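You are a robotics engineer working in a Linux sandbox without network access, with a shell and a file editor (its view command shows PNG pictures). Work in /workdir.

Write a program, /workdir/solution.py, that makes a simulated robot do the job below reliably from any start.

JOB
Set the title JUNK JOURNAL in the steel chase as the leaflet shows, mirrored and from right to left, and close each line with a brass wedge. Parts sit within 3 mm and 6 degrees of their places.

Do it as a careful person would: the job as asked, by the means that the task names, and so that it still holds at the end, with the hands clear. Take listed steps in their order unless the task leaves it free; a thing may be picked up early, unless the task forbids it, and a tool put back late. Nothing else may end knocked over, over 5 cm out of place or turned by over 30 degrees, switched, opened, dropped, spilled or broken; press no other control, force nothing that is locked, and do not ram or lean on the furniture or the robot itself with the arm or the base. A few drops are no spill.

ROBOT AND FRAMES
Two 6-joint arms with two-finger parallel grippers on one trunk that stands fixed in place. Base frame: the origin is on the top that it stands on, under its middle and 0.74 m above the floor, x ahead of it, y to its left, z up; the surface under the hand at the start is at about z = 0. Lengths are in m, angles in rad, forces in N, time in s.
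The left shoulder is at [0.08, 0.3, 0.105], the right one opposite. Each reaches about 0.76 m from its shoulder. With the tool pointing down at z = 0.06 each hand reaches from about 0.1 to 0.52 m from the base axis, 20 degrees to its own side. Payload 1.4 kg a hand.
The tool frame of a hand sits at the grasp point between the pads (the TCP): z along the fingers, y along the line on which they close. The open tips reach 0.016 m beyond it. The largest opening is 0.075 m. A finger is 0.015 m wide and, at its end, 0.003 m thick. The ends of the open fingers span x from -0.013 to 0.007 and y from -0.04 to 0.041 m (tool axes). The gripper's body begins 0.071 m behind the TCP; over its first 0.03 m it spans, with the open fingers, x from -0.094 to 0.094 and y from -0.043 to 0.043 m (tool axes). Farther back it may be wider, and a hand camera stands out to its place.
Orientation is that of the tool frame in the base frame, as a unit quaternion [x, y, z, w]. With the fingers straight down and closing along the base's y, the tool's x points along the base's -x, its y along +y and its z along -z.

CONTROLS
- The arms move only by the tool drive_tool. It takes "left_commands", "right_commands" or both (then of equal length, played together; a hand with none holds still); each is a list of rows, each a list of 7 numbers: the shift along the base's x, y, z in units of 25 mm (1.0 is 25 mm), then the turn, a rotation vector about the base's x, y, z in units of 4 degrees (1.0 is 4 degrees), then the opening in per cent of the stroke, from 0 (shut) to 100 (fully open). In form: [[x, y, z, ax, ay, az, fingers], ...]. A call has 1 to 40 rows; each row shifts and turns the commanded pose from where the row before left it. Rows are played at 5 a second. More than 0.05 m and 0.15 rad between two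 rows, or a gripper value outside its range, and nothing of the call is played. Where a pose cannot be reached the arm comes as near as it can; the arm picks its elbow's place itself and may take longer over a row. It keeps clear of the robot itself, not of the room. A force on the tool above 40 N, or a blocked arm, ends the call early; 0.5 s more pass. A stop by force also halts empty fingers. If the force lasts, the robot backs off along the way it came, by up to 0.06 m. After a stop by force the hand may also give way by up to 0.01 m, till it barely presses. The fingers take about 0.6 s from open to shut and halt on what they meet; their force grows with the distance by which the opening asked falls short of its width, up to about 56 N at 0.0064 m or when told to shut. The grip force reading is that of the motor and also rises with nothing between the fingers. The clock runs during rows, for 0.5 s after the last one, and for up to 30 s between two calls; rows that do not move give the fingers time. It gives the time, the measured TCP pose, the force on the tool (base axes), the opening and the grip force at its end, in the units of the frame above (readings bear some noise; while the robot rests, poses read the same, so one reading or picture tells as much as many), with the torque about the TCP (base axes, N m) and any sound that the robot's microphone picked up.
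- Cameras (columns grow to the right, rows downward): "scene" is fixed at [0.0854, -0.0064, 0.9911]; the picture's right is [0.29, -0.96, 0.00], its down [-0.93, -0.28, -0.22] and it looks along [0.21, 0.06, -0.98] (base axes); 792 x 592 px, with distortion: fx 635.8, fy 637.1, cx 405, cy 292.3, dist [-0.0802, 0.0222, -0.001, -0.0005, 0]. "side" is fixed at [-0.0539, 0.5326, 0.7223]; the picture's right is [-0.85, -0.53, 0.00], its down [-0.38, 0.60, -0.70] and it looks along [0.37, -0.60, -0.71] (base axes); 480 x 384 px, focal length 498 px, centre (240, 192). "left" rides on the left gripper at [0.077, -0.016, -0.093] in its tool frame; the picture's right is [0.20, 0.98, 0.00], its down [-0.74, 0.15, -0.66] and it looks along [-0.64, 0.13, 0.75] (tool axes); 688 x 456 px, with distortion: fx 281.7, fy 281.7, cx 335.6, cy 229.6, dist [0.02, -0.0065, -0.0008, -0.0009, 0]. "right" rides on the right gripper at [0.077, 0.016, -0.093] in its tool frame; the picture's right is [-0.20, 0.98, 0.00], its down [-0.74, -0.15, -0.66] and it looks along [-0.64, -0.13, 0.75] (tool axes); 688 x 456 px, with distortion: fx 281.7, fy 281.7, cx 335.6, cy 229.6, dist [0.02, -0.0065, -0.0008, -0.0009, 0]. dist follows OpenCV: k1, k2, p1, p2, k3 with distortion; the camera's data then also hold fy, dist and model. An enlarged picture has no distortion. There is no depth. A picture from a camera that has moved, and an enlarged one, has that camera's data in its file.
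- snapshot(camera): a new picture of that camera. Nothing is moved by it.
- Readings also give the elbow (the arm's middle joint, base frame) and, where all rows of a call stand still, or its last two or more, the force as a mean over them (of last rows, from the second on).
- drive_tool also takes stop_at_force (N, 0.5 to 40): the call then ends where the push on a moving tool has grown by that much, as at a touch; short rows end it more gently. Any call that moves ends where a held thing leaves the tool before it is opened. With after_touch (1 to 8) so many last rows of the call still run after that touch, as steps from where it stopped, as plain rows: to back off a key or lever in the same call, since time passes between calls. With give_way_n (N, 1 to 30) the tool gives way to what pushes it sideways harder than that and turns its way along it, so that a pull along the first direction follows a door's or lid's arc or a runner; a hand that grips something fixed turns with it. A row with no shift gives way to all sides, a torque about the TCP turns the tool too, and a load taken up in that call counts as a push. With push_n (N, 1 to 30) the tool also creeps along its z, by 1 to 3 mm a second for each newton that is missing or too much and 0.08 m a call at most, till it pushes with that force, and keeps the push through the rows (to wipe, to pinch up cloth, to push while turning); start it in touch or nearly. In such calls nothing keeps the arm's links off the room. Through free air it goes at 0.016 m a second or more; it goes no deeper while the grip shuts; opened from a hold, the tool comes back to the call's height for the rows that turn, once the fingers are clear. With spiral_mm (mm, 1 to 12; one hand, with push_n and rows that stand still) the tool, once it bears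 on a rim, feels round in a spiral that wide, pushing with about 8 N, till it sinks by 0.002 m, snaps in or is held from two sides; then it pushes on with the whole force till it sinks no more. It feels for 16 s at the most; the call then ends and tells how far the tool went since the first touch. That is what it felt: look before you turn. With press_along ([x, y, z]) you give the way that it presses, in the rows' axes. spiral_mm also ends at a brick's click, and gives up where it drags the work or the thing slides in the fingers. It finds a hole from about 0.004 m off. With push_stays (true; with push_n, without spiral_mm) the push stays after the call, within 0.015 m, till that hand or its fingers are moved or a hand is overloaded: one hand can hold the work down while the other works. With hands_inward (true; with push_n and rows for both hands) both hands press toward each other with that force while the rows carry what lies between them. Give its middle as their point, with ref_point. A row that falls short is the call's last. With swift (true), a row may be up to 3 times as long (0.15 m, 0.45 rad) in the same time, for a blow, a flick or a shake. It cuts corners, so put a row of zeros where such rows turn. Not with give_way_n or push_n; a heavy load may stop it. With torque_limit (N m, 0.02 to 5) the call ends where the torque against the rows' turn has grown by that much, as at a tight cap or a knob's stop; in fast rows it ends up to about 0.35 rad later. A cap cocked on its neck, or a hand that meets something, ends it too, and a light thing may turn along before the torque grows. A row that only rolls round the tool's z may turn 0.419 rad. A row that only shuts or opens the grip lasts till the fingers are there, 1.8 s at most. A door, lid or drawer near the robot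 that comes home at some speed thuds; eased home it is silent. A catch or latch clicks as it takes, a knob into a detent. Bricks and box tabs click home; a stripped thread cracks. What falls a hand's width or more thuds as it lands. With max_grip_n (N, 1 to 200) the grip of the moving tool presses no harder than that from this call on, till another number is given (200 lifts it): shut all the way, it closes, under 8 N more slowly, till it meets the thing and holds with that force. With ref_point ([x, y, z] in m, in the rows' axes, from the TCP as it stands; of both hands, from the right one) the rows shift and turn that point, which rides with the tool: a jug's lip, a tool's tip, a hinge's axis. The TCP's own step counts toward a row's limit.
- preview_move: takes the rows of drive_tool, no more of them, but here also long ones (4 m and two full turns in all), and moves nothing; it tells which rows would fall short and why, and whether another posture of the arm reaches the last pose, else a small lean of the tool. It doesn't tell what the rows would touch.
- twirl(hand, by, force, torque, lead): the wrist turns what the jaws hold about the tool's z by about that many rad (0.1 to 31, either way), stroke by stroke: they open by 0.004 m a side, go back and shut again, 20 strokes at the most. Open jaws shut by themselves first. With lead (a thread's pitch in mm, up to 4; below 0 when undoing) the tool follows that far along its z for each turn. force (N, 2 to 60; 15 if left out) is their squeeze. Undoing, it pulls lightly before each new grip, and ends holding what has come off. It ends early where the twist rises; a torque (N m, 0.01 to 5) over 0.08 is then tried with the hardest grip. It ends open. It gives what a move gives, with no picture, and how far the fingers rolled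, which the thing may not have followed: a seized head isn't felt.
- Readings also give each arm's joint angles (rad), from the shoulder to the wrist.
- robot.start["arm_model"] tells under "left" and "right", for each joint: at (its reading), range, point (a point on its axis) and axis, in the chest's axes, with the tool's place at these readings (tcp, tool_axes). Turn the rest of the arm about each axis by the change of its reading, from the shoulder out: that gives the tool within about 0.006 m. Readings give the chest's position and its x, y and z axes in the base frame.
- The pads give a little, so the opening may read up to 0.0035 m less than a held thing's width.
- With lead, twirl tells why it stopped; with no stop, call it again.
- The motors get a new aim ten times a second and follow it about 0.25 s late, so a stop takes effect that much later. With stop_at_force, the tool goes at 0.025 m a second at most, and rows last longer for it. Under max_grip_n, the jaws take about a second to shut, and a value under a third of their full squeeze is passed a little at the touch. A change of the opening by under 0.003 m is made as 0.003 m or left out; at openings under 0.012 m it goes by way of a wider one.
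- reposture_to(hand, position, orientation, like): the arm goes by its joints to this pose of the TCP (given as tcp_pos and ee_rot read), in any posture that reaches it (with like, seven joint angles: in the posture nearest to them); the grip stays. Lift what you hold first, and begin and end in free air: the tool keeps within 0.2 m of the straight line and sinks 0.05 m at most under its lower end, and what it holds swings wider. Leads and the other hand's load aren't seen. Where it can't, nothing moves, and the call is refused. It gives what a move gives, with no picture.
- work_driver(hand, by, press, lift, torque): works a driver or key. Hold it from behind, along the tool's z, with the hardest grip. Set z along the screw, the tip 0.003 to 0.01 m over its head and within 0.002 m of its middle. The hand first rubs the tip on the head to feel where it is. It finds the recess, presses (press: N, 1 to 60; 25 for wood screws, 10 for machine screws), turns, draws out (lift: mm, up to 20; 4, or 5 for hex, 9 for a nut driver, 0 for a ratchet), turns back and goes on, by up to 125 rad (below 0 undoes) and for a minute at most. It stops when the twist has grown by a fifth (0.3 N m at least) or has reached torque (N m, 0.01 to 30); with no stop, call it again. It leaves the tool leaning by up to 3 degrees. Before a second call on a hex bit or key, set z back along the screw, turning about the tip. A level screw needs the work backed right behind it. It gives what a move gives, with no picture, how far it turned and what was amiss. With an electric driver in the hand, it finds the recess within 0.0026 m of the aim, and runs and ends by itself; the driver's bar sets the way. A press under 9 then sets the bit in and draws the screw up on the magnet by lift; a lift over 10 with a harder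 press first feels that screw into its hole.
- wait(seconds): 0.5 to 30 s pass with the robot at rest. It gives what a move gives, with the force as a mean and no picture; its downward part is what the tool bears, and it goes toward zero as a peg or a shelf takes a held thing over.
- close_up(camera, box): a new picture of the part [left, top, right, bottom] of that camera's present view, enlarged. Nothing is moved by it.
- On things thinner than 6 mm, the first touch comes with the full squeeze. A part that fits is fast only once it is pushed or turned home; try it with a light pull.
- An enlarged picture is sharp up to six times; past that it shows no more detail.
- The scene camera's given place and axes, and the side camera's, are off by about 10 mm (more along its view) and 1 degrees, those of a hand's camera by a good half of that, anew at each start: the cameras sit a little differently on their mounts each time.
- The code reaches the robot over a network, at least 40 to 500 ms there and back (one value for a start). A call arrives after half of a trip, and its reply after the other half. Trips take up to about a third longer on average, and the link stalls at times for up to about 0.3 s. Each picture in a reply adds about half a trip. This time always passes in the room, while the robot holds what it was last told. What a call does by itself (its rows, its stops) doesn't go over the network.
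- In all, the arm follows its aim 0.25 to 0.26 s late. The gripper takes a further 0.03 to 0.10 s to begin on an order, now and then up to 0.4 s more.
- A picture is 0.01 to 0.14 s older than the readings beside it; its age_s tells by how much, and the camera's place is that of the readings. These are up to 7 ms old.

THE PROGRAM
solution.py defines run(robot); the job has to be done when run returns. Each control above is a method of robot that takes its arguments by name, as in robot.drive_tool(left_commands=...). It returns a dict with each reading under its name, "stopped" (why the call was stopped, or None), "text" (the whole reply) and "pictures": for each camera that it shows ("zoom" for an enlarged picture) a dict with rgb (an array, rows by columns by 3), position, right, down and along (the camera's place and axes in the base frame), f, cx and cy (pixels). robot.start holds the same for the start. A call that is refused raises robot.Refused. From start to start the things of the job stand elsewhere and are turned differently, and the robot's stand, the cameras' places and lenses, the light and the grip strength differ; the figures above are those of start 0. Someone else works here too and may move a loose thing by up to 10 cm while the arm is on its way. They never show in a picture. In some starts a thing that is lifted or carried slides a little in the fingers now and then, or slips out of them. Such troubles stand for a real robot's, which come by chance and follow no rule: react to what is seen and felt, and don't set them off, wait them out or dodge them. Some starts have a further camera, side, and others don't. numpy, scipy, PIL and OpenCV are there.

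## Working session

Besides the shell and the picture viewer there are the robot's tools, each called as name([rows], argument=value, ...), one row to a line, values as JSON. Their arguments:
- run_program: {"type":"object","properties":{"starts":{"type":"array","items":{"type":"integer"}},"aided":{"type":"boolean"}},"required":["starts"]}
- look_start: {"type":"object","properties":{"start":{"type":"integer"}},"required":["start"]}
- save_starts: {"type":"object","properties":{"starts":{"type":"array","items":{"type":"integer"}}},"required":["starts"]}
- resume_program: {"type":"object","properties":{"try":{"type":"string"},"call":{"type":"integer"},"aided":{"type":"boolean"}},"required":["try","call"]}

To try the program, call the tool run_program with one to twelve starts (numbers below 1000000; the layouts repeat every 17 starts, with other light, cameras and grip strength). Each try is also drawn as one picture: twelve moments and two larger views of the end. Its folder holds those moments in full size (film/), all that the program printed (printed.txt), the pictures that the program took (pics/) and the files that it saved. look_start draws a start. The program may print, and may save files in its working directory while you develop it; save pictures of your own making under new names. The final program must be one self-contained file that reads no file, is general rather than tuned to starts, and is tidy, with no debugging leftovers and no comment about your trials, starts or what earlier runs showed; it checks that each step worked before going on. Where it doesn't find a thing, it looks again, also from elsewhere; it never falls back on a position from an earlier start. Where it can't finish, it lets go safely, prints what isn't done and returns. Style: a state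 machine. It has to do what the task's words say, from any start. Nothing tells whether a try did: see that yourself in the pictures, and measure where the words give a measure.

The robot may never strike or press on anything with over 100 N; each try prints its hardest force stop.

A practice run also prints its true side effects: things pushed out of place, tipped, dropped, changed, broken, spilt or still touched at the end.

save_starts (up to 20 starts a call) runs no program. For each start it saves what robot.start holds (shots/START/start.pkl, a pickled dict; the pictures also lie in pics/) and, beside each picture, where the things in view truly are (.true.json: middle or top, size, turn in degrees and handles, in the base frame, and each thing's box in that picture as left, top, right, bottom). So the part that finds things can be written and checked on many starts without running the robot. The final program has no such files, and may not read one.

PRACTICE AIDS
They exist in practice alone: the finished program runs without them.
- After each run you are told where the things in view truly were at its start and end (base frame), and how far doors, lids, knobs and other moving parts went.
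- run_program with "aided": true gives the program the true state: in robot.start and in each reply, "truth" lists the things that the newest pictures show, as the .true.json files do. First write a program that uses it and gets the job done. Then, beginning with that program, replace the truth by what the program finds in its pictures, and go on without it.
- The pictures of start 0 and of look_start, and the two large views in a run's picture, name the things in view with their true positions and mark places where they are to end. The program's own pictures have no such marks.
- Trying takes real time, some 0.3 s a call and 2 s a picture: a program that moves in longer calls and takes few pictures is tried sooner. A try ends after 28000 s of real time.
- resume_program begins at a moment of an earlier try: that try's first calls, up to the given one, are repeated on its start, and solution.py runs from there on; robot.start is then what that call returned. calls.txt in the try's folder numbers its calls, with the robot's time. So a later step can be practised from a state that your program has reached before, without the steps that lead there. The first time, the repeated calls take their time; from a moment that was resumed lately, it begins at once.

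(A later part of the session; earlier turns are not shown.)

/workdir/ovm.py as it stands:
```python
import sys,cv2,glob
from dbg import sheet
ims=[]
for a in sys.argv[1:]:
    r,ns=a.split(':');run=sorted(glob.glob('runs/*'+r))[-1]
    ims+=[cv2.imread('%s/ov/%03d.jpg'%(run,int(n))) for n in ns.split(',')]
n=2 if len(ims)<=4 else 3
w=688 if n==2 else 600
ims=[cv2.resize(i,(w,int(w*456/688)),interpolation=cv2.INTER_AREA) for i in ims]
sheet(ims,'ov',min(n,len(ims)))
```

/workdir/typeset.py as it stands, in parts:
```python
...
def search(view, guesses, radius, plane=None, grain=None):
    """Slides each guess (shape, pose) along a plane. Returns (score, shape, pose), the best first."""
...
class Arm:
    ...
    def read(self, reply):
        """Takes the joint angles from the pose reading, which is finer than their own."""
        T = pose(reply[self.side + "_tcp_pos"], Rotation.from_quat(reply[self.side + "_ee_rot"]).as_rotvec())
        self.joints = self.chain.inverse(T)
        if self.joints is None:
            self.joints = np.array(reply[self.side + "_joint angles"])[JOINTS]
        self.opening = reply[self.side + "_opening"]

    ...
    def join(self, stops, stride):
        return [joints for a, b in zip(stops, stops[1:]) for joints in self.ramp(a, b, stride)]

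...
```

```bash
cd /workdir && d=runs/031_start152; grep -nE "PRINT|PLAN|DROP|INSPECTED" $d/log.txt | cut -c1-190 | sed -n '1,48p'; n=$(grep -n "beside J" $d/log.txt | head -1 | cut -d: -f1); sed -n "$((n-24)),$((n+1))p" $d/log.txt | cut -c1-190
```

```text
37:  47.8 PLAN J right cost 0.0 final from [ 377.2 -257.7    0.     0.     0.   163.2] hold [  -0.5    0.   -26.2   -0.    -0.  -180. ] open 41
52:  90.8 DROP over J [406. -51.  51.]
55:  95.5 PRINT line_up: test drop
60:  97.1 INSPECTED 
102: 146.8 PLAN J right cost 3.7 detour to [ 390.  -184.4    0.     0.     0.   180. ] from [417.4 -49.7  19.4  49.6 -52.8 -83.9] hold [ -0.   10.6 -22.7  23.5  23.5 -87.8] open 32
133: 197.6 PLAN J right cost 0.1 final from [ 390.5 -185.1   -1.9    0.3   -0.1  179.3] hold [  -1.3    0.   -27.1  -15.7   -0.  -179.3] open 41
176: 253.5 PLAN U right cost 0.1 final from [216.6 101.4   0.   -0.   -0.  -97.2] hold [  -3.1    0.   -27.1  -15.7   -0.  -179.3] open 41
198: 284.7 DROP over U [409. -31.  51.]
201: 289.5 PRINT line_up: test drop
227: 316.4 INSPECTED J[ 0.4 -0.2 -0.3]
243: 360.4 PLAN U right cost 0.4 final from [415.2 -43.2   8.    0.    0.  -97.3] hold [  -3.9    0.   -27.4  -31.3   -0.  -177.3] open 41
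270: 391.7 PLAN N right cost 0.1 final from [ 292.7 -283.7    0.    -0.    -0.  -157.3] hold [  -3.2    0.   -27.1  -15.7   -0.  -179.3] open 41
309: 437.7 PLAN K right cost 0.3 final from [231.4   8.3   0.    0.    0.  161.1] hold [  -3.2    0.   -27.1  -15.7   -0.  -179.3] open 41
353: 503.6 PLAN W left cost 0.9 final from [ 276.8 -131.8    0.    -0.    -0.  -143.9] hold [   5.6    0.   -27.1   31.3    0.  -177.3] open 41
414: 583.6 PRINT slide_home: the part doesn't go home
428: 596.0 PRINT line_up: the part doesn't come in line with the slot
442: 608.1 PRINT line_up: the part doesn't come in line with the slot
486: 675.4 PRINT inspect: a part doesn't sit in its place
489: 684.9 PLAN K left cost 0.4 final from [420.3  -2.6   8.    0.    0.  -97. ] hold [  5.2   0.  -27.4   0.  -20.    0. ] open 41
509: 720.6 PRINT grasp: the fingers don't come down beside K
519: 731.3 PLAN K right cost 0.4 final from [420.6  -0.6   8.   -0.    0.  -97.1] hold [  -4.5    0.   -27.4  -31.3   -0.  -177.3] open 41
549: 779.0 PLAN W left cost 0.4 final from [ 216.1 -123.7    1.1    0.3   -0.7   -0.4] hold [  7.4   0.  -27.4   0.  -20.    0. ] open 41
567: 814.7 PRINT grasp: the fingers don't come down beside W
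574: 828.6 PLAN W left cost 0.7 final from [ 217.5 -123.1    2.4   -0.3    2.2   -0.3] hold [   5.6    0.   -27.1   31.3    0.  -177.3] open 41
592: 866.3 PRINT grasp: the fingers don't come down beside W
599: 880.3 PLAN W left cost 0.9 final from [ 217.8 -124.3    0.5   -0.7   -0.7   -0. ] hold [  8.    0.  -27.2   0.  -30.    0. ] open 41
617: 916.8 PRINT grasp: the fingers don't come down beside W
624: 930.6 PLAN W left cost 1.0 final from [ 218.1 -123.1    2.2   -0.1    0.    -0.2] hold [   7.7    0.   -27.    46.6    0.  -173.9] open 41
626: 943.8 PRINT approach: W isn't where it was seen
669:1035.7 PLAN W left cost 0.8 final from [ 214.8 -124.3   -0.3    0.3    0.9   -0.4] hold [  7.3   0.  -27.1   0.  -10.    0. ] open 41
687:1071.8 PRINT grasp: the fingers don't come down beside W
694:1085.5 PLAN W right cost 1.0 final from [ 233.1 -199.6    0.    -0.    -0.  -167.4] hold [  -1.2    0.   -27.4  -31.3   -0.  -177.3] open 41
742:1153.4 PLAN J left cost 0.4 final from [330.2 155.6   0.    0.    0.  -45.9] hold [  6.4   0.  -27.4   0.  -20.    0. ] open 41
760:1185.0 PRINT grasp: the fingers don't come down beside J
767:1193.7 PLAN J left cost 0.8 final from [344.  146.   -0.9  -0.2   1.2 -47.8] hold [  7.3   0.  -27.2   0.  -30.    0. ] open 41
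785:1226.5 PRINT grasp: the fingers don't come down beside J
793:1235.4 PLAN J left cost 3.1 detour to [285.   54.1   0.    0.    0.  150. ] from [345.  146.7  -0.7  -0.1   1.2 -47.6] hold [ -0.   -1.1 -26.2  -0.    0.  -90. ] open 32
811:1267.9 PRINT grasp: the fingers don't come down beside J
818:1276.4 PLAN J left cost 3.1 detour to [285.   54.1   0.    0.    0.  150. ] from [343.7 147.4  -0.5  -0.6   0.3 -47.4] hold [ -0.    1.1 -26.2   0.    0.   90. ] open 32
836:1315.5 PRINT grasp: the fingers don't come down beside J
843:1330.6 PLAN J left cost 3.1 detour to [285.   54.1   0.    0.    0.  150. ] from [344.5 146.9  -0.3  -0.4   1.  -47.7] hold [ -0.   -3.2 -27.1  -7.9  -7.9 -89.8] open 32
861:1362.1 PRINT grasp: the fingers don't come down beside J
868:1370.6 PLAN J left cost 3.1 detour to [285.   54.1   0.    0.    0.  150. ] from [344.8 147.6  -0.3  -0.6   0.4 -47.4] hold [ -0.    1.  -26.6   7.9   7.9 -89.8] open 32
886:1402.6 PRINT grasp: the fingers don't come down beside J
893:1411.0 PLAN J left cost 3.1 detour to [285.   54.1   0.    0.    0.  150. ] from [343.  146.5  -0.   -0.7   0.3 -47.4] hold [ -0.    3.2 -27.1   7.9  -7.9  89.8] open 32
911:1449.4 PRINT grasp: the fingers don't come down beside J
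918:1464.4 PLAN J left cost 3.1 detour to [285.  54.   0.   0.   0. 150.] from [343.3 146.5   0.1  -0.9   1.3 -47.8] hold [ -0.   -1.  -26.6  -7.9   7.9  89.8] open 32
936:1503.0 PRINT grasp: the fingers don't come down beside J
1141.2    seat N [ 1.5 -0.6 -0.5] 0.80/0.70
1141.2    seat K [ 1.9 -0.9  0. ] 0.66/0.66
1141.2    seat W [ 1.7 -0.5 -0.2] 0.82/0.43
1141.2    pic 243 release W 0.82/0.43 N 0.80/0.70 call 596
1141.2 == choose 5 right cpu 128 call 596
1143.5    move err [ 2.3  1.1  5.1  0.4 -0.5 -0.2] F [-1.3 -0.8 -1.4]
1153.4 PLAN J left cost 0.4 final from [330.2 155.6   0.    0.    0.  -45.9] hold [  6.4   0.  -27.4   0.  -20.    0. ] open 41
1153.4 == approach 5 left cpu 128 call 603
1160.2    pic 244 approach J 0.82/1.00 call 606
1160.2 part [343.  145.7  -1.7  -0.4   0.9 -47.7] hold err [ -7.6  -3.4 -62.   -1.2   0.3  -2.3] TRUE  j  [0.347, 0.148, 0.012] yaw -47.0 tilt 0
1160.2 == grasp 5 left cpu 129 call 606
1164.0    move err [ 2.4 -2.1 12.   0.4  0.3  0.1] F [-0.1  0.2  0.8]
1170.1    settle err [ 1.4 -2.2  9.7  0.6  0.4 -0.1] F [-0.5 -0.1 -0.4]
1170.1    pic 245 grasp J 0.94/1.00 call 609
1170.1 part [343.8 146.3  -1.   -0.3   1.  -47.7] hold err [-5.9 -1.2 -8.   0.6  0.2 -0.1] TRUE  j  [0.347, 0.148, 0.012] yaw -47.0 tilt 0
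1174.9    settle err [ 2.8 -2.4 10.3  0.6  0.3 -0.1] F [-0.5  0.  -0.6]
1174.9    pic 246 grasp J 0.93/1.00 call 611
1174.9 part [344.6 146.9  -1.   -0.1   1.  -47.2] hold err [-6.7 -0.5 -8.5  1.   0.3  0.4] TRUE  j  [0.347, 0.148, 0.012] yaw -47.0 tilt 0
1179.9    settle err [ 2.6 -1.9 10.8  0.5  0.5 -0. ] F [ 0.2 -1.2  0.5]
1179.9    pic 247 grasp J 0.93/1.00 call 613
1179.9 part [344.2 146.8  -1.1  -0.    1.1 -47.1] hold err [-6.7  0.8 -9.2  0.5  0.3 -0. ] TRUE  j  [0.347, 0.148, 0.012] yaw -47.0 tilt 0
1185.0    settle err [ 2.4 -2.2  9.6  0.4  0.6 -0.1] F [-1.1 -0.5  0.3]
1185.0    pic 248 grasp J 0.95/1.00 call 615
1185.0 part [344.  146.   -0.9  -0.2   1.2 -47.8] hold err [-5.7  0.7 -8.1  0.   0.7 -0.7] TRUE  j  [0.347, 0.148, 0.012] yaw -47.0 tilt 0
1185.0 PRINT grasp: the fingers don't come down beside J
1185.0 == survey 5 left cpu 130 call 615
```

```bash
cd /workdir && d=runs/031_start152; sed -n '353,445p' $d/log.txt | grep -vE "   pic|held|seat [A-Z]" | cut -c1-170; sed -n '489,510p' $d/log.txt | grep -vE "   pic|held|seat [A-Z]" | cut -c1-170
```

```text
 503.6 PLAN W left cost 0.9 final from [ 276.8 -131.8    0.    -0.    -0.  -143.9] hold [   5.6    0.   -27.1   31.3    0.  -177.3] open 41
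 503.6 == approach 4 left cpu 64 call 291
 514.8 part [ 280.6 -139.4   -0.3   -1.5   -1.7 -145.4] hold err [ 14.4   8.5 -49.3   0.   -2.1  -1.7] TRUE wed [0.291, -0.138, 0.011] yaw 36.0 tilt 0
 514.8 == grasp 4 left cpu 65 call 295
 518.1    move err [ 0.6  3.4 -1.  -0.3 -0.3 -0.2] F [-1.1  1.5  0. ]
 523.0    settle err [-0.7  2.1 -2.5 -0.3 -0.1 -0.3] F [-0.5  0.9 -0.3]
 523.0 part [ 282.1 -138.8    1.4   -1.7   -1.2 -145.5] hold err [-0.6  2.9  4.3  0.1 -0.2 -0.3] TRUE wed [0.291, -0.138, 0.011] yaw 36.0 tilt 0
 528.0    settle err [-0.9 -0.4  1.9  0.2 -0.2 -0. ] F [ 0.3 -0.6  0. ]
 528.0 part [ 282.  -139.     0.8   -1.9   -0.6 -145.4] hold err [ 1.6  0.5 -2.   0.6 -0.2  0.3] TRUE wed [0.291, -0.138, 0.011] yaw 36.0 tilt 0
 532.3    settle err [ 0.4  0.7  1.8  0.1 -0.1  0.3] F [-1.7  1.9 -0.1]
 532.3 part [ 282.6 -138.     0.2   -2.2   -0.1 -145.3] hold err [ 1.3  0.1 -2.1  0.5 -0.2  0.5] TRUE wed [0.291, -0.138, 0.011] yaw 36.0 tilt 0
 534.5    grip 24.4 force 53.9
 534.5 == carry 4 left cpu 65 call 303
 537.0    move err [ 0.   0.6 -3.4  0.   0.   0. ] F [-0.7  1.2 -1.6]
 540.2 chase True [387.7 -22.7   1.    0.   -0.1 -97.2] ekf [387.7 -22.7 -97.2] off [  9.4   1.1  -2.9  12.8  -2.2 -45.3]
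 540.2 == line_up 4 left cpu 66 call 309
 547.5    settle err [-0.7  1.9 -3.  -0.1 -0.4 -0.3] F [-1.6  0.8 -1.1]
 547.5 seating [-43.3  29.5  16.5  -0.1   0.4   0.6] aim [-39.4  29.9  19.5]
 551.7    settle err [ 0.6  0.3  0.1 -0.  -0.2 -0.2] F [-0.9  0.8 -1.4]
 551.7 seating [-40.1  30.7  19.5   0.    0.1   0.2] aim [-39.4  29.9  19.5]
 555.8    settle err [ 0.5 -0.1 -3.2 -0.3 -0.3 -0.4] F [ 0.2 -0.6 -0.9]
 555.8 seating [-40.1  30.   15.9  -0.4   0.3   0.3] aim [-39.4  29.9  19.5]
 560.1    settle err [-1.   1.4 -2.5 -0.2 -0.3 -0. ] F [ 0.9 -0.4 -1.7]
 560.1 seating [-40.4  28.5  17.2  -0.2   0.2   0. ] aim [-39.4  29.9  19.5]
 564.4    settle err [ 0.2 -0.1  1.   0.  -0.2  0.1] F [-0.4  0.9 -0.7]
 564.4 seating [-39.5  30.2  20.5   0.1   0.2  -0. ] aim [-39.4  29.9  19.5]
 564.4 == lower 4 left cpu 66 call 319
 569.6    settle err [ 1.6 -1.1  5.1  0.7  0.3  0.2] F [0.9 0.7 0.3]
 569.6 seating [-39.5  31.9  12.3   0.7  -0.4  -0.1] aim [-40.3  29.9   7. ]
 569.6 == slide_home 4 left cpu 67 call 321
 574.3    settle err [ 1.7 -0.6  6.   0.7  0.4  0.3] F [0.7 0.8 0.3]
 574.3 seating [-39.5  32.   12.3   0.7  -0.5   0. ] aim [-40.3  29.9   6.2]
 579.0    settle err [ 1.8 -0.8  6.9  0.7  0.6  0.3] F [ 1.3 -0.2  0.8]
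 579.0 seating [-39.6  32.1  12.3   0.8  -0.6   0. ] aim [-40.3  29.9   5.5]
 583.6    settle err [ 1.9 -0.4  7.2  0.8  0.5  0.3] F [ 0.2  0.3 -0.4]
 583.6 seating [-39.6  32.1  12.4   0.9  -0.5  -0.1] aim [-40.3  29.9   4.8]
 583.6 PRINT slide_home: the part doesn't go home
 583.6 == recover 4 left cpu 67 call 327
 585.7    grip 24.4 force 53.8
 585.7 == carry 4 left cpu 67 call 328
 587.6    move err [ 1.4 -1.1 -1.3  0.6  0.1  0.3] F [-1.   0.3 -1.4]
 589.0 chase True [387.5 -22.4   0.6  -0.   -0.1 -97.3] ekf [387.7 -22.6 -97.2] off [  9.5   1.4  -2.8  12.7  -1.9 -44.8]
 589.0 == line_up 4 left cpu 68 call 334
 596.0    settle err [ 1.6 -3.6  7.3  1.   1.   0.3] F [ 0.1 -0.7  0.5]
 596.0 seating [-35.9  33.1  26.7   1.1  -1.1   0.2] aim [-39.4  29.9  19.5]
 596.0 PRINT line_up: the part doesn't come in line with the slot
 596.0 == recover 4 left cpu 68 call 336
 598.0    grip 24.4 force 54.4
 598.0 == carry 4 left cpu 68 call 337
 599.7    move err [ 2.1 -2.1 -0.9  0.2  0.2  0.2] F [-0.6  1.3 -1.6]
 600.8 chase True [387.8 -22.4  -0.    0.   -0.  -97.2] ekf [387.7 -22.6 -97.2] off [  9.6   1.4  -2.7  12.8  -1.9 -44.8]
 600.8 == line_up 4 left cpu 68 call 343
 608.1    settle err [ 2.2 -3.8  7.6  0.9  1.3  0.4] F [-0.4  0.8  1.7]
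 608.1 seating [-36.   34.7  28.    1.2  -1.1   0.1] aim [-39.4  29.9  19.5]
 608.1 PRINT line_up: the part doesn't come in line with the slot
 608.1 == recover 4 left cpu 69 call 345
 610.3    grip 24.4 force 54.0
 610.3 == put_aside 4 left cpu 69 call 346
 684.9 PLAN K left cost 0.4 final from [420.3  -2.6   8.    0.    0.  -97. ] hold [  5.2   0.  -27.4   0.  -20.    0. ] open 41
 684.9 == approach 3 left cpu 71 call 383
 693.4 chase True [386.3 -23.   -0.3  -0.2  -0.2 -97.3] ekf [387.3 -22.3 -97.2] off [  8.8   0.5  -2.2  12.8  -0.8 -46.2]
 693.4 part [419.7  -1.5   7.8  -0.4   0.3 -96.9] hold err [-17.7   0.6 -43.6   0.    1.6  -0.1] TRUE  k  [0.426, 0.001, 0.019] yaw -96.0 tilt 0
 693.4 == grasp 3 left cpu 71 call 387
 696.3    move err [ 0.8 -2.7  1.9  1.1  1.3  0.3] F [ 2.1 -2.   0.1]
 702.9    settle err [ 1.  -4.4  5.2  1.1  1.1  0.6] F [-0.8  1.2 -0.4]
 702.9 part [420.2   0.    9.   -0.7   0.2 -97. ] hold err [-6.9  1.2 -1.7  1.   1.3  0.5] TRUE  k  [0.426, 0.001, 0.019] yaw -96.0 tilt 0
 708.7    settle err [ 0.8 -5.8  3.   1.1  1.2  0.6] F [-1.4  1.2 -0.1]
 708.7 part [420.3  -0.1   8.8  -0.2   0.1 -97.1] hold err [-6.2  1.5 -1.1  1.4  0.9  0.4] TRUE  k  [0.426, 0.001, 0.019] yaw -96.0 tilt 0
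 714.8    settle err [ 0.9 -3.3  4.2  1.   0.8  0.1] F [ 1.2 -1.   0. ]
 714.8 part [420.8   0.2   9.3  -0.3  -0.3 -96.6] hold err [-4.8  1.  -2.2  1.4  1.1  0.5] TRUE  k  [0.426, 0.001, 0.019] yaw -96.0 tilt 0
 720.6    settle err [ 1.  -2.3  8.1  0.8  0.5 -0.1] F [ 0.6  0.6 -0.3]
 720.6 part [420.4  -0.9   9.   -0.1  -0.6 -97.1] hold err [-4.   1.6 -7.5  0.9  0.6 -0.7] TRUE  k  [0.426, 0.001, 0.019] yaw -96.0 tilt 0
 720.6 PRINT grasp: the fingers don't come down beside K
 720.6 == survey 3 left cpu 72 call 396
```

```bash
cd /workdir && cat > s1.py <<'E'
import glob,re,sys,numpy as np,collections
np.set_printoptions(precision=1,suppress=True,linewidth=200)
for d in sorted(sum((glob.glob('runs/%s_*'%r) for r in sys.argv[1:]),[])):
    E=collections.defaultdict(list);st=None
    try: L=open(d+'/log.txt').read().split('\n')
    except: continue
    for l in L:
        m=re.search(r'== (\w+) \S+ (\w+)',l)
        if m: st,side=m.groups()
        m=re.search(r'settle err \[(.*?)\]',l)
        if m and st in('grasp','line_up'): E[side].append(np.array(m.group(1).split(),float)[:3])
    print(d[5:],' | '.join('%s n%d med|e| %s 90%% %s'%(s[0],len(e),np.median(np.abs(e),0),np.percentile(np.abs(e),90,axis=0)) for s,e in E.items()))
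E
python s1.py 023 025 027 031
```

```text
023_start113 r n49 med|e| [0.3 0.3 0.7] 90% [1.2 1.  1.5]
023_start115 l n36 med|e| [0.6 0.5 1.1] 90% [1.4 1.4 2.3] | r n34 med|e| [0.7 0.6 1.1] 90% [1.9 1.2 2.2]
023_start116 r n45 med|e| [0.4 0.3 0.5] 90% [1.3 1.  1.2]
023_start118 r n35 med|e| [0.5 0.5 1.2] 90% [1.2 1.3 2.8] | l n21 med|e| [0.5 0.7 0.8] 90% [1.  1.7 1.7]
023_start120 l n89 med|e| [1.1 1.  1.6] 90% [ 7.2  3.2 13.1] | r n17 med|e| [0.4 0.5 0.9] 90% [0.7 1.5 2.8]
023_start122 l n11 med|e| [0.7 0.3 0.6] 90% [1.2 0.9 1.1] | r n38 med|e| [0.5 0.4 0.8] 90% [1.  1.  1.8]
023_start123 r n54 med|e| [0.4 0.3 0.8] 90% [1.  0.8 1.6]
023_start124 r n30 med|e| [0.5 0.5 0.7] 90% [1.6 1.  2.2] | l n38 med|e| [0.3 0.4 0.6] 90% [1.  0.9 1.7]
023_start126 r n49 med|e| [0.5 0.3 0.7] 90% [1.  0.9 1.6]
023_start127 l n27 med|e| [0.5 0.5 0.7] 90% [1.  0.9 2.1] | r n21 med|e| [0.5 0.4 0.6] 90% [1.5 0.8 1.5]
023_start128 r n52 med|e| [0.5 0.6 1. ] 90% [1.7 2.1 1.8]
023_start129 r n34 med|e| [0.5 0.5 1.1] 90% [1.1 1.3 2.6] | l n25 med|e| [0.5 0.5 0.5] 90% [1.2 1.  1.8]
025_start130 r n52 med|e| [0.5 0.6 0.7] 90% [1.1 1.3 1.8]
025_start131 l n44 med|e| [0.6 0.5 0.9] 90% [1.4 1.6 2.1] | r n29 med|e| [0.3 0.6 0.8] 90% [1.2 2.6 8.6]
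025_start132 l n35 med|e| [0.4 0.6 0.9] 90% [1.2 1.5 2.3] | r n33 med|e| [0.5 0.6 1.1] 90% [1.5 1.2 2.5]
025_start133 r n69 med|e| [0.7 0.5 0.7] 90% [1.5 1.2 1.6]
025_start134 r n31 med|e| [0.6 0.5 1.2] 90% [1.4 1.2 1.9] | l n26 med|e| [0.3 0.6 1. ] 90% [1.3 1.2 2.2]
025_start135 r n17 med|e| [0.3 0.6 1.2] 90% [ 1.2  1.9 12.5] | l n19 med|e| [0.7 0.8 4.5] 90% [ 1.7  2.1 12.8]
027_start140 r n39 med|e| [0.6 0.4 0.6] 90% [1.5 0.9 1.8]
027_start142 l n22 med|e| [0.5 0.5 0.6] 90% [1.  1.1 2.1] | r n27 med|e| [0.6 0.4 0.8] 90% [1.2 1.  2.7]
027_start146 r n38 med|e| [0.5 0.6 0.8] 90% [1.6 1.1 2.4] | l n18 med|e| [0.3 0.5 0.8] 90% [0.9 1.  1.6]
027_start149 l n25 med|e| [0.4 0.5 0.7] 90% [1.1 1.3 1.7] | r n28 med|e| [0.5 0.6 0.7] 90% [1.4 1.7 1.9]
031_start133 r n24 med|e| [2.1 0.6 3.8] 90% [2.9 1.  6.6]
031_start135 r n37 med|e| [0.4 0.4 1.2] 90% [1.1 1.3 2.7] | l n24 med|e| [0.6 0.3 1.2] 90% [1.4 1.3 2.7]
031_start152 r n27 med|e| [0.5 0.6 0.9] 90% [1.3 1.2 1.9] | l n86 med|e| [ 1.1  2.4 10.4] 90% [ 2.6  3.3 11.4]
031_start153 r n26 med|e| [0.7 0.2 0.9] 90% [1.2 1.  2.1] | l n22 med|e| [0.6 0.4 0.9] 90% [0.9 1.2 1.8]
031_start154 l n6 med|e| [0.6 0.5 0.7] 90% [0.9 0.8 1.3] | r n2 med|e| [0.2 0.4 0.6] 90% [0.4 0.7 0.9]
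031_start155 r n53 med|e| [0.5 0.5 0.6] 90% [1.1 1.  1.6]
031_start156 l n9 med|e| [0.5 0.9 0.8] 90% [1.1 1.3 2.6] | r n43 med|e| [0.5 0.5 0.8] 90% [1.2 1.2 1.9]
031_start157 r n39 med|e| [0.3 0.5 0.6] 90% [1.  0.9 1.5]
```

```bash
cd /workdir && d=runs/031_start133; n=$(grep -n "DROP" $d/log.txt | head -1 | cut -d: -f1); sed -n "$n,\$p" $d/log.txt | grep -vE "   pic [0-9]+ (survey|inspect)|held|seat [A-Z]|chase" | cut -c1-190 | head -64; echo; d=runs/031_start154; grep -E "PRINT|PLAN|DROP|INSPECTED|part \[" $d/log.txt | tail -12 | cut -c1-190; n=$(grep -n "DROP" $d/log.txt | head -1 | cut -d: -f1); sed -n "$n,\$p" $d/log.txt | grep -E "pic [0-9]+ (examine|approach) [A-Z]" | head -12
```

```text
 258.6 DROP over K [ 406. -305.   48.]
 260.9    grip 40.3 force 0.0
 262.6    grip 0.0 force 36.2
 262.6 PRINT line_up: test drop
 262.6    pic 82 carry hK 0.89/0.60 call 169
 262.6 == recover 3 right cpu 49 call 171
 264.0    grip 0.0 force 36.1
 264.0 == inspect 3 right cpu 49 call 172
 269.5    grip 74.8 force 0.1
 285.7 INSPECTED J[ 0.3 -0.2 -0.3] U[ 0.3 -0.2 -0.1] N[-0.2 -0.7 -0.4]
 285.7 == survey 3 right cpu 51 call 189
 292.1 LOOSE R0(254,-226,0|79) A0(269,-351,0|66) O0(469,-125,0|-4) W0(219,-443,0|0) U0(489,-345,0|-178) J0(238,-504,0|6) N0(154,-484,0|99) L0(196,-57,0|-156) W0(280,-534,0|148) missing {'K':
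 292.1 == choose 3 right cpu 57 call 201
 292.1 == examine 3 right cpu 57 call 201
 305.8    pic 101 examine  call 204
 305.8    pic 102 examine K 0.98/1.00 W 0.72/0.84 call 205
 305.8 LOOSE R0(254,-226,0|79) A0(269,-351,0|66) O0(469,-125,0|-4) W0(219,-443,0|0) U0(489,-345,0|-178) J0(238,-504,0|6) N0(154,-484,0|99) L0(196,-57,0|-156) W0(280,-534,0|148) K0(401,-304,1
 305.8 == choose 3 right cpu 63 call 205
 305.8 PLAN K right cost 7.5 detour to [ 355.  -163.5    0.     0.     0.     0. ] from [ 399.6 -305.9   14.2  -25.3   27.   -90.1] hold [ -0.   -7.3 -27.2 -23.5 -23.5 -87.8] open 26
 305.8 == approach 3 right cpu 63 call 207
 317.3    pic 103 approach C 0.99/0.69 call 210
 317.3    pic 104 approach K 0.85/0.98 call 211
 317.3 part [ 397.9 -305.4   14.3  -26.1   27.6  -89.7] hold err [  3.   -0.4 -35.1  -0.4  -1.    0.8] TRUE  k  [0.405, -0.303, 0.023] yaw -93.0 tilt 33
 317.3 == grasp 3 right cpu 63 call 211
 319.4    move err [ 0.2 -0.2  1.3  0.1  0.1  0.2] F [-2.2 -0.3 -0.7]
 322.9    settle err [ 0.5 -0.6  0.1  0.1  0.3 -0.1] F [1.  0.2 0.5]
 322.9    pic 105 grasp K 0.90/1.00 call 214
 322.9 part [ 398.2 -306.    14.8  -26.    27.4  -89.8] hold err [-10.1   0.  -16.4   0.    0.5  -0.1] TRUE  k  [0.405, -0.303, 0.023] yaw -93.0 tilt 33
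 329.3    settle err [ 2.3  1.   6.2  0.2 -1.1 -0.1] F [-0.8  0.2  1.3]
 329.3    pic 106 grasp K 0.88/0.98 call 216
 329.3 part [ 397.9 -305.3   14.3  -25.9   27.3  -89.7] hold err [-2.1  0.5 -6.8  0.2 -1.  -0. ] TRUE  k  [0.405, -0.303, 0.023] yaw -93.0 tilt 33
 333.4    settle err [ 2.5  0.1  6.5  0.2 -1.3 -0.2] F [0.7 0.6 1.9]
 333.4    pic 107 grasp K 0.88/0.98 call 218
 333.4 part [ 398.  -305.5   14.3  -25.8   27.4  -89.7] hold err [-2.   0.5 -6.7  0.3 -1.3 -0.2] TRUE  k  [0.405, -0.303, 0.023] yaw -93.0 tilt 33
 337.6    settle err [ 2.5  0.2  6.6  0.3 -1.2 -0.1] F [-0.7 -0.5  2.2]
 337.6    pic 108 grasp K 0.88/0.98 call 220
 337.6 part [ 398.  -305.7   14.3  -25.9   27.5  -89.8] hold err [-2.   0.5 -6.8  0.3 -1.2 -0.1] TRUE  k  [0.405, -0.303, 0.023] yaw -93.0 tilt 33
 341.7    settle err [ 2.3 -0.   6.5  0.3 -0.9 -0.2] F [1.7 0.7 3.9]
 341.7    pic 109 grasp K 0.89/0.98 call 222
 341.7 part [ 398.  -306.1   14.2  -25.8   27.4  -89.8] hold err [-2.   0.5 -6.8  0.3 -0.8 -0.3] TRUE  k  [0.405, -0.303, 0.023] yaw -93.0 tilt 33
 341.7 PRINT grasp: the fingers don't come down beside K
 341.7 == survey 3 right cpu 64 call 222
 343.6    move err [-1.1  0.4 -0.8 -0.   0.6 -0.1] F [-0.7  0.  -1.4]
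 362.7 LOOSE R0(252,-227,0|79) K0(399,-306,14|-92) O0(467,-125,0|175) W0(219,-443,0|0) U0(489,-345,0|-178) N0(154,-484,0|99) J0(238,-504,0|6) A0(269,-351,0|66) L0(196,-57,0|-156) W0(280,-534
 362.7 == choose 3 right cpu 72 call 244
 362.7 PRINT choose: no K is in reach
 362.7 == survey 3 right cpu 72 call 244
 367.3 LOOSE R0(247,-231,0|79) L0(196,-57,0|-156) A0(260,-357,0|66) O0(462,-130,0|-4) W0(219,-443,0|0) U0(489,-345,0|-178) J0(238,-504,0|6) N0(154,-484,0|99) W0(280,-534,0|148) missing {'K':
 367.3 == choose 3 right cpu 75 call 255
 367.3 == examine 3 right cpu 75 call 255
 379.2    grip 75.1 force 0.0
 379.2    pic 131 examine  call 259
 379.2    pic 132 examine K 0.98/1.00 W 0.67/1.00 call 260
 379.2 LOOSE R0(247,-231,0|79) L0(196,-57,0|-156) A0(260,-357,0|66) O0(462,-130,0|-4) W0(219,-443,0|0) U0(489,-345,0|-178) J0(238,-504,0|6) N0(154,-484,0|99) W0(280,-534,0|148) K0(401,-304,1
 379.2 == choose 3 right cpu 81 call 260
 379.2 PLAN K right cost 7.4 detour to [ 355.  -163.4    0.    -0.    -0.  -150. ] from [ 399.5 -305.9   14.4  -25.1   26.6  -90.1] hold [ -0.   -7.3 -27.2 -23.5 -23.5 -87.8] open 26
 379.2 == approach 3 right cpu 81 call 262
 391.0    pic 133 approach C 0.98/0.69 call 265
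 391.0    pic 134 approach K 0.85/0.97 call 266
 391.0 part [ 397.8 -305.    13.9  -26.    27.3  -89.9] hold err [  3.2  -1.4 -35.   -0.4  -1.    0.8] TRUE  k  [0.405, -0.303, 0.023] yaw -93.0 tilt 33
 391.0 == grasp 3 right cpu 82 call 266
 393.1    move err [-0.8 -1.4  2.  -0.3  0.3 -0.1] F [-1.1  0.2 -0.3]
 396.7    settle err [-0.  -0.   0.9 -0.   0.3  0. ] F [0.1 0.  0.4]
 396.7    pic 135 grasp K 0.89/1.00 call 269

 247.0 PLAN K left cost 0.2 final from [434.2 266.8   0.    0.    0.   78.8] hold [  -3.2    0.   -27.1  -15.7   -0.  -179.3] open 41
 254.8 part [434.2 269.   -2.5   0.9  -0.1  78.7] hold err [ -8.1  -5.8 -49.5  -0.2  -0.3  -0.7] TRUE  k  [0.437, 0.269, 0.012] yaw 79.0 tilt 0
 262.8 part [434.5 270.   -0.9   0.6  -0.5  79.1] hold err [-1.2  0.2  2.3  0.4 -0.   0.5] TRUE  k  [0.437, 0.269, 0.012] yaw 79.0 tilt 0
 273.8 DROP over K [422.   5.  51.]
 279.2 PRINT line_up: test drop
 305.4 INSPECTED J[ 0.7 -0.5 -0.4] U[ 1.  -0.2 -0.4] N[ 0.9  0.1 -0.4]
 567.0 PLAN K left cost 8.4 detour to [360.8 -68.9  10.4  46.7 -80.9  46.7] from [ 572.3   52.5   19.4 -115.5    9.9 -134. ] hold [ -11.9    0.    -4.6 -155.9    0.   -90. ] open 41
 581.6 PRINT approach: K isn't where it was seen
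1159.4 PRINT choose: no K is in reach
1702.0 PRINT choose: no K is in reach
2286.0 PRINT choose: no K is in reach
2300.5 PRINT Not set: K of JUNK, W of JUNK, J of JOURNAL, O of JOURNAL, U of JOURNAL, R of JOURNAL, N of JOURNAL, A of JOURNAL, L of JOURNAL, W of JOURNAL
 349.3    pic 105 examine W 0.51/0.71 C 0.69/0.19 call 214
 359.0    pic 107 examine K 0.65/0.92 C 0.65/0.25 call 218
 370.0    pic 108 examine C 0.87/0.26 K 0.48/1.00 call 221
 370.0    pic 109 examine C 0.73/0.30 K 0.56/0.70 call 224
 389.7    pic 111 examine C 0.73/0.28 W 0.36/0.69 call 228
 389.7    pic 113 examine C 0.86/0.30 W 0.36/0.47 call 232
 411.8    pic 115 examine C 0.93/0.25 W 0.45/0.94 call 236
 411.8    pic 117 examine C 0.91/0.25 W 0.49/0.76 call 240
 433.5    pic 119 examine K 0.67/0.77 C 0.88/0.19 call 244
 445.0    pic 120 examine C 0.96/0.26 K 0.70/1.00 call 247
 457.8    pic 121 examine C 0.84/0.27 K 0.54/0.65 call 250
 457.8    pic 122 examine C 1.00/0.25 K 0.52/0.95 call 253
```

```bash
cd /workdir && python ovm.py start133:102,104,107 start154:105,107,120
```

```text
(no output)
```

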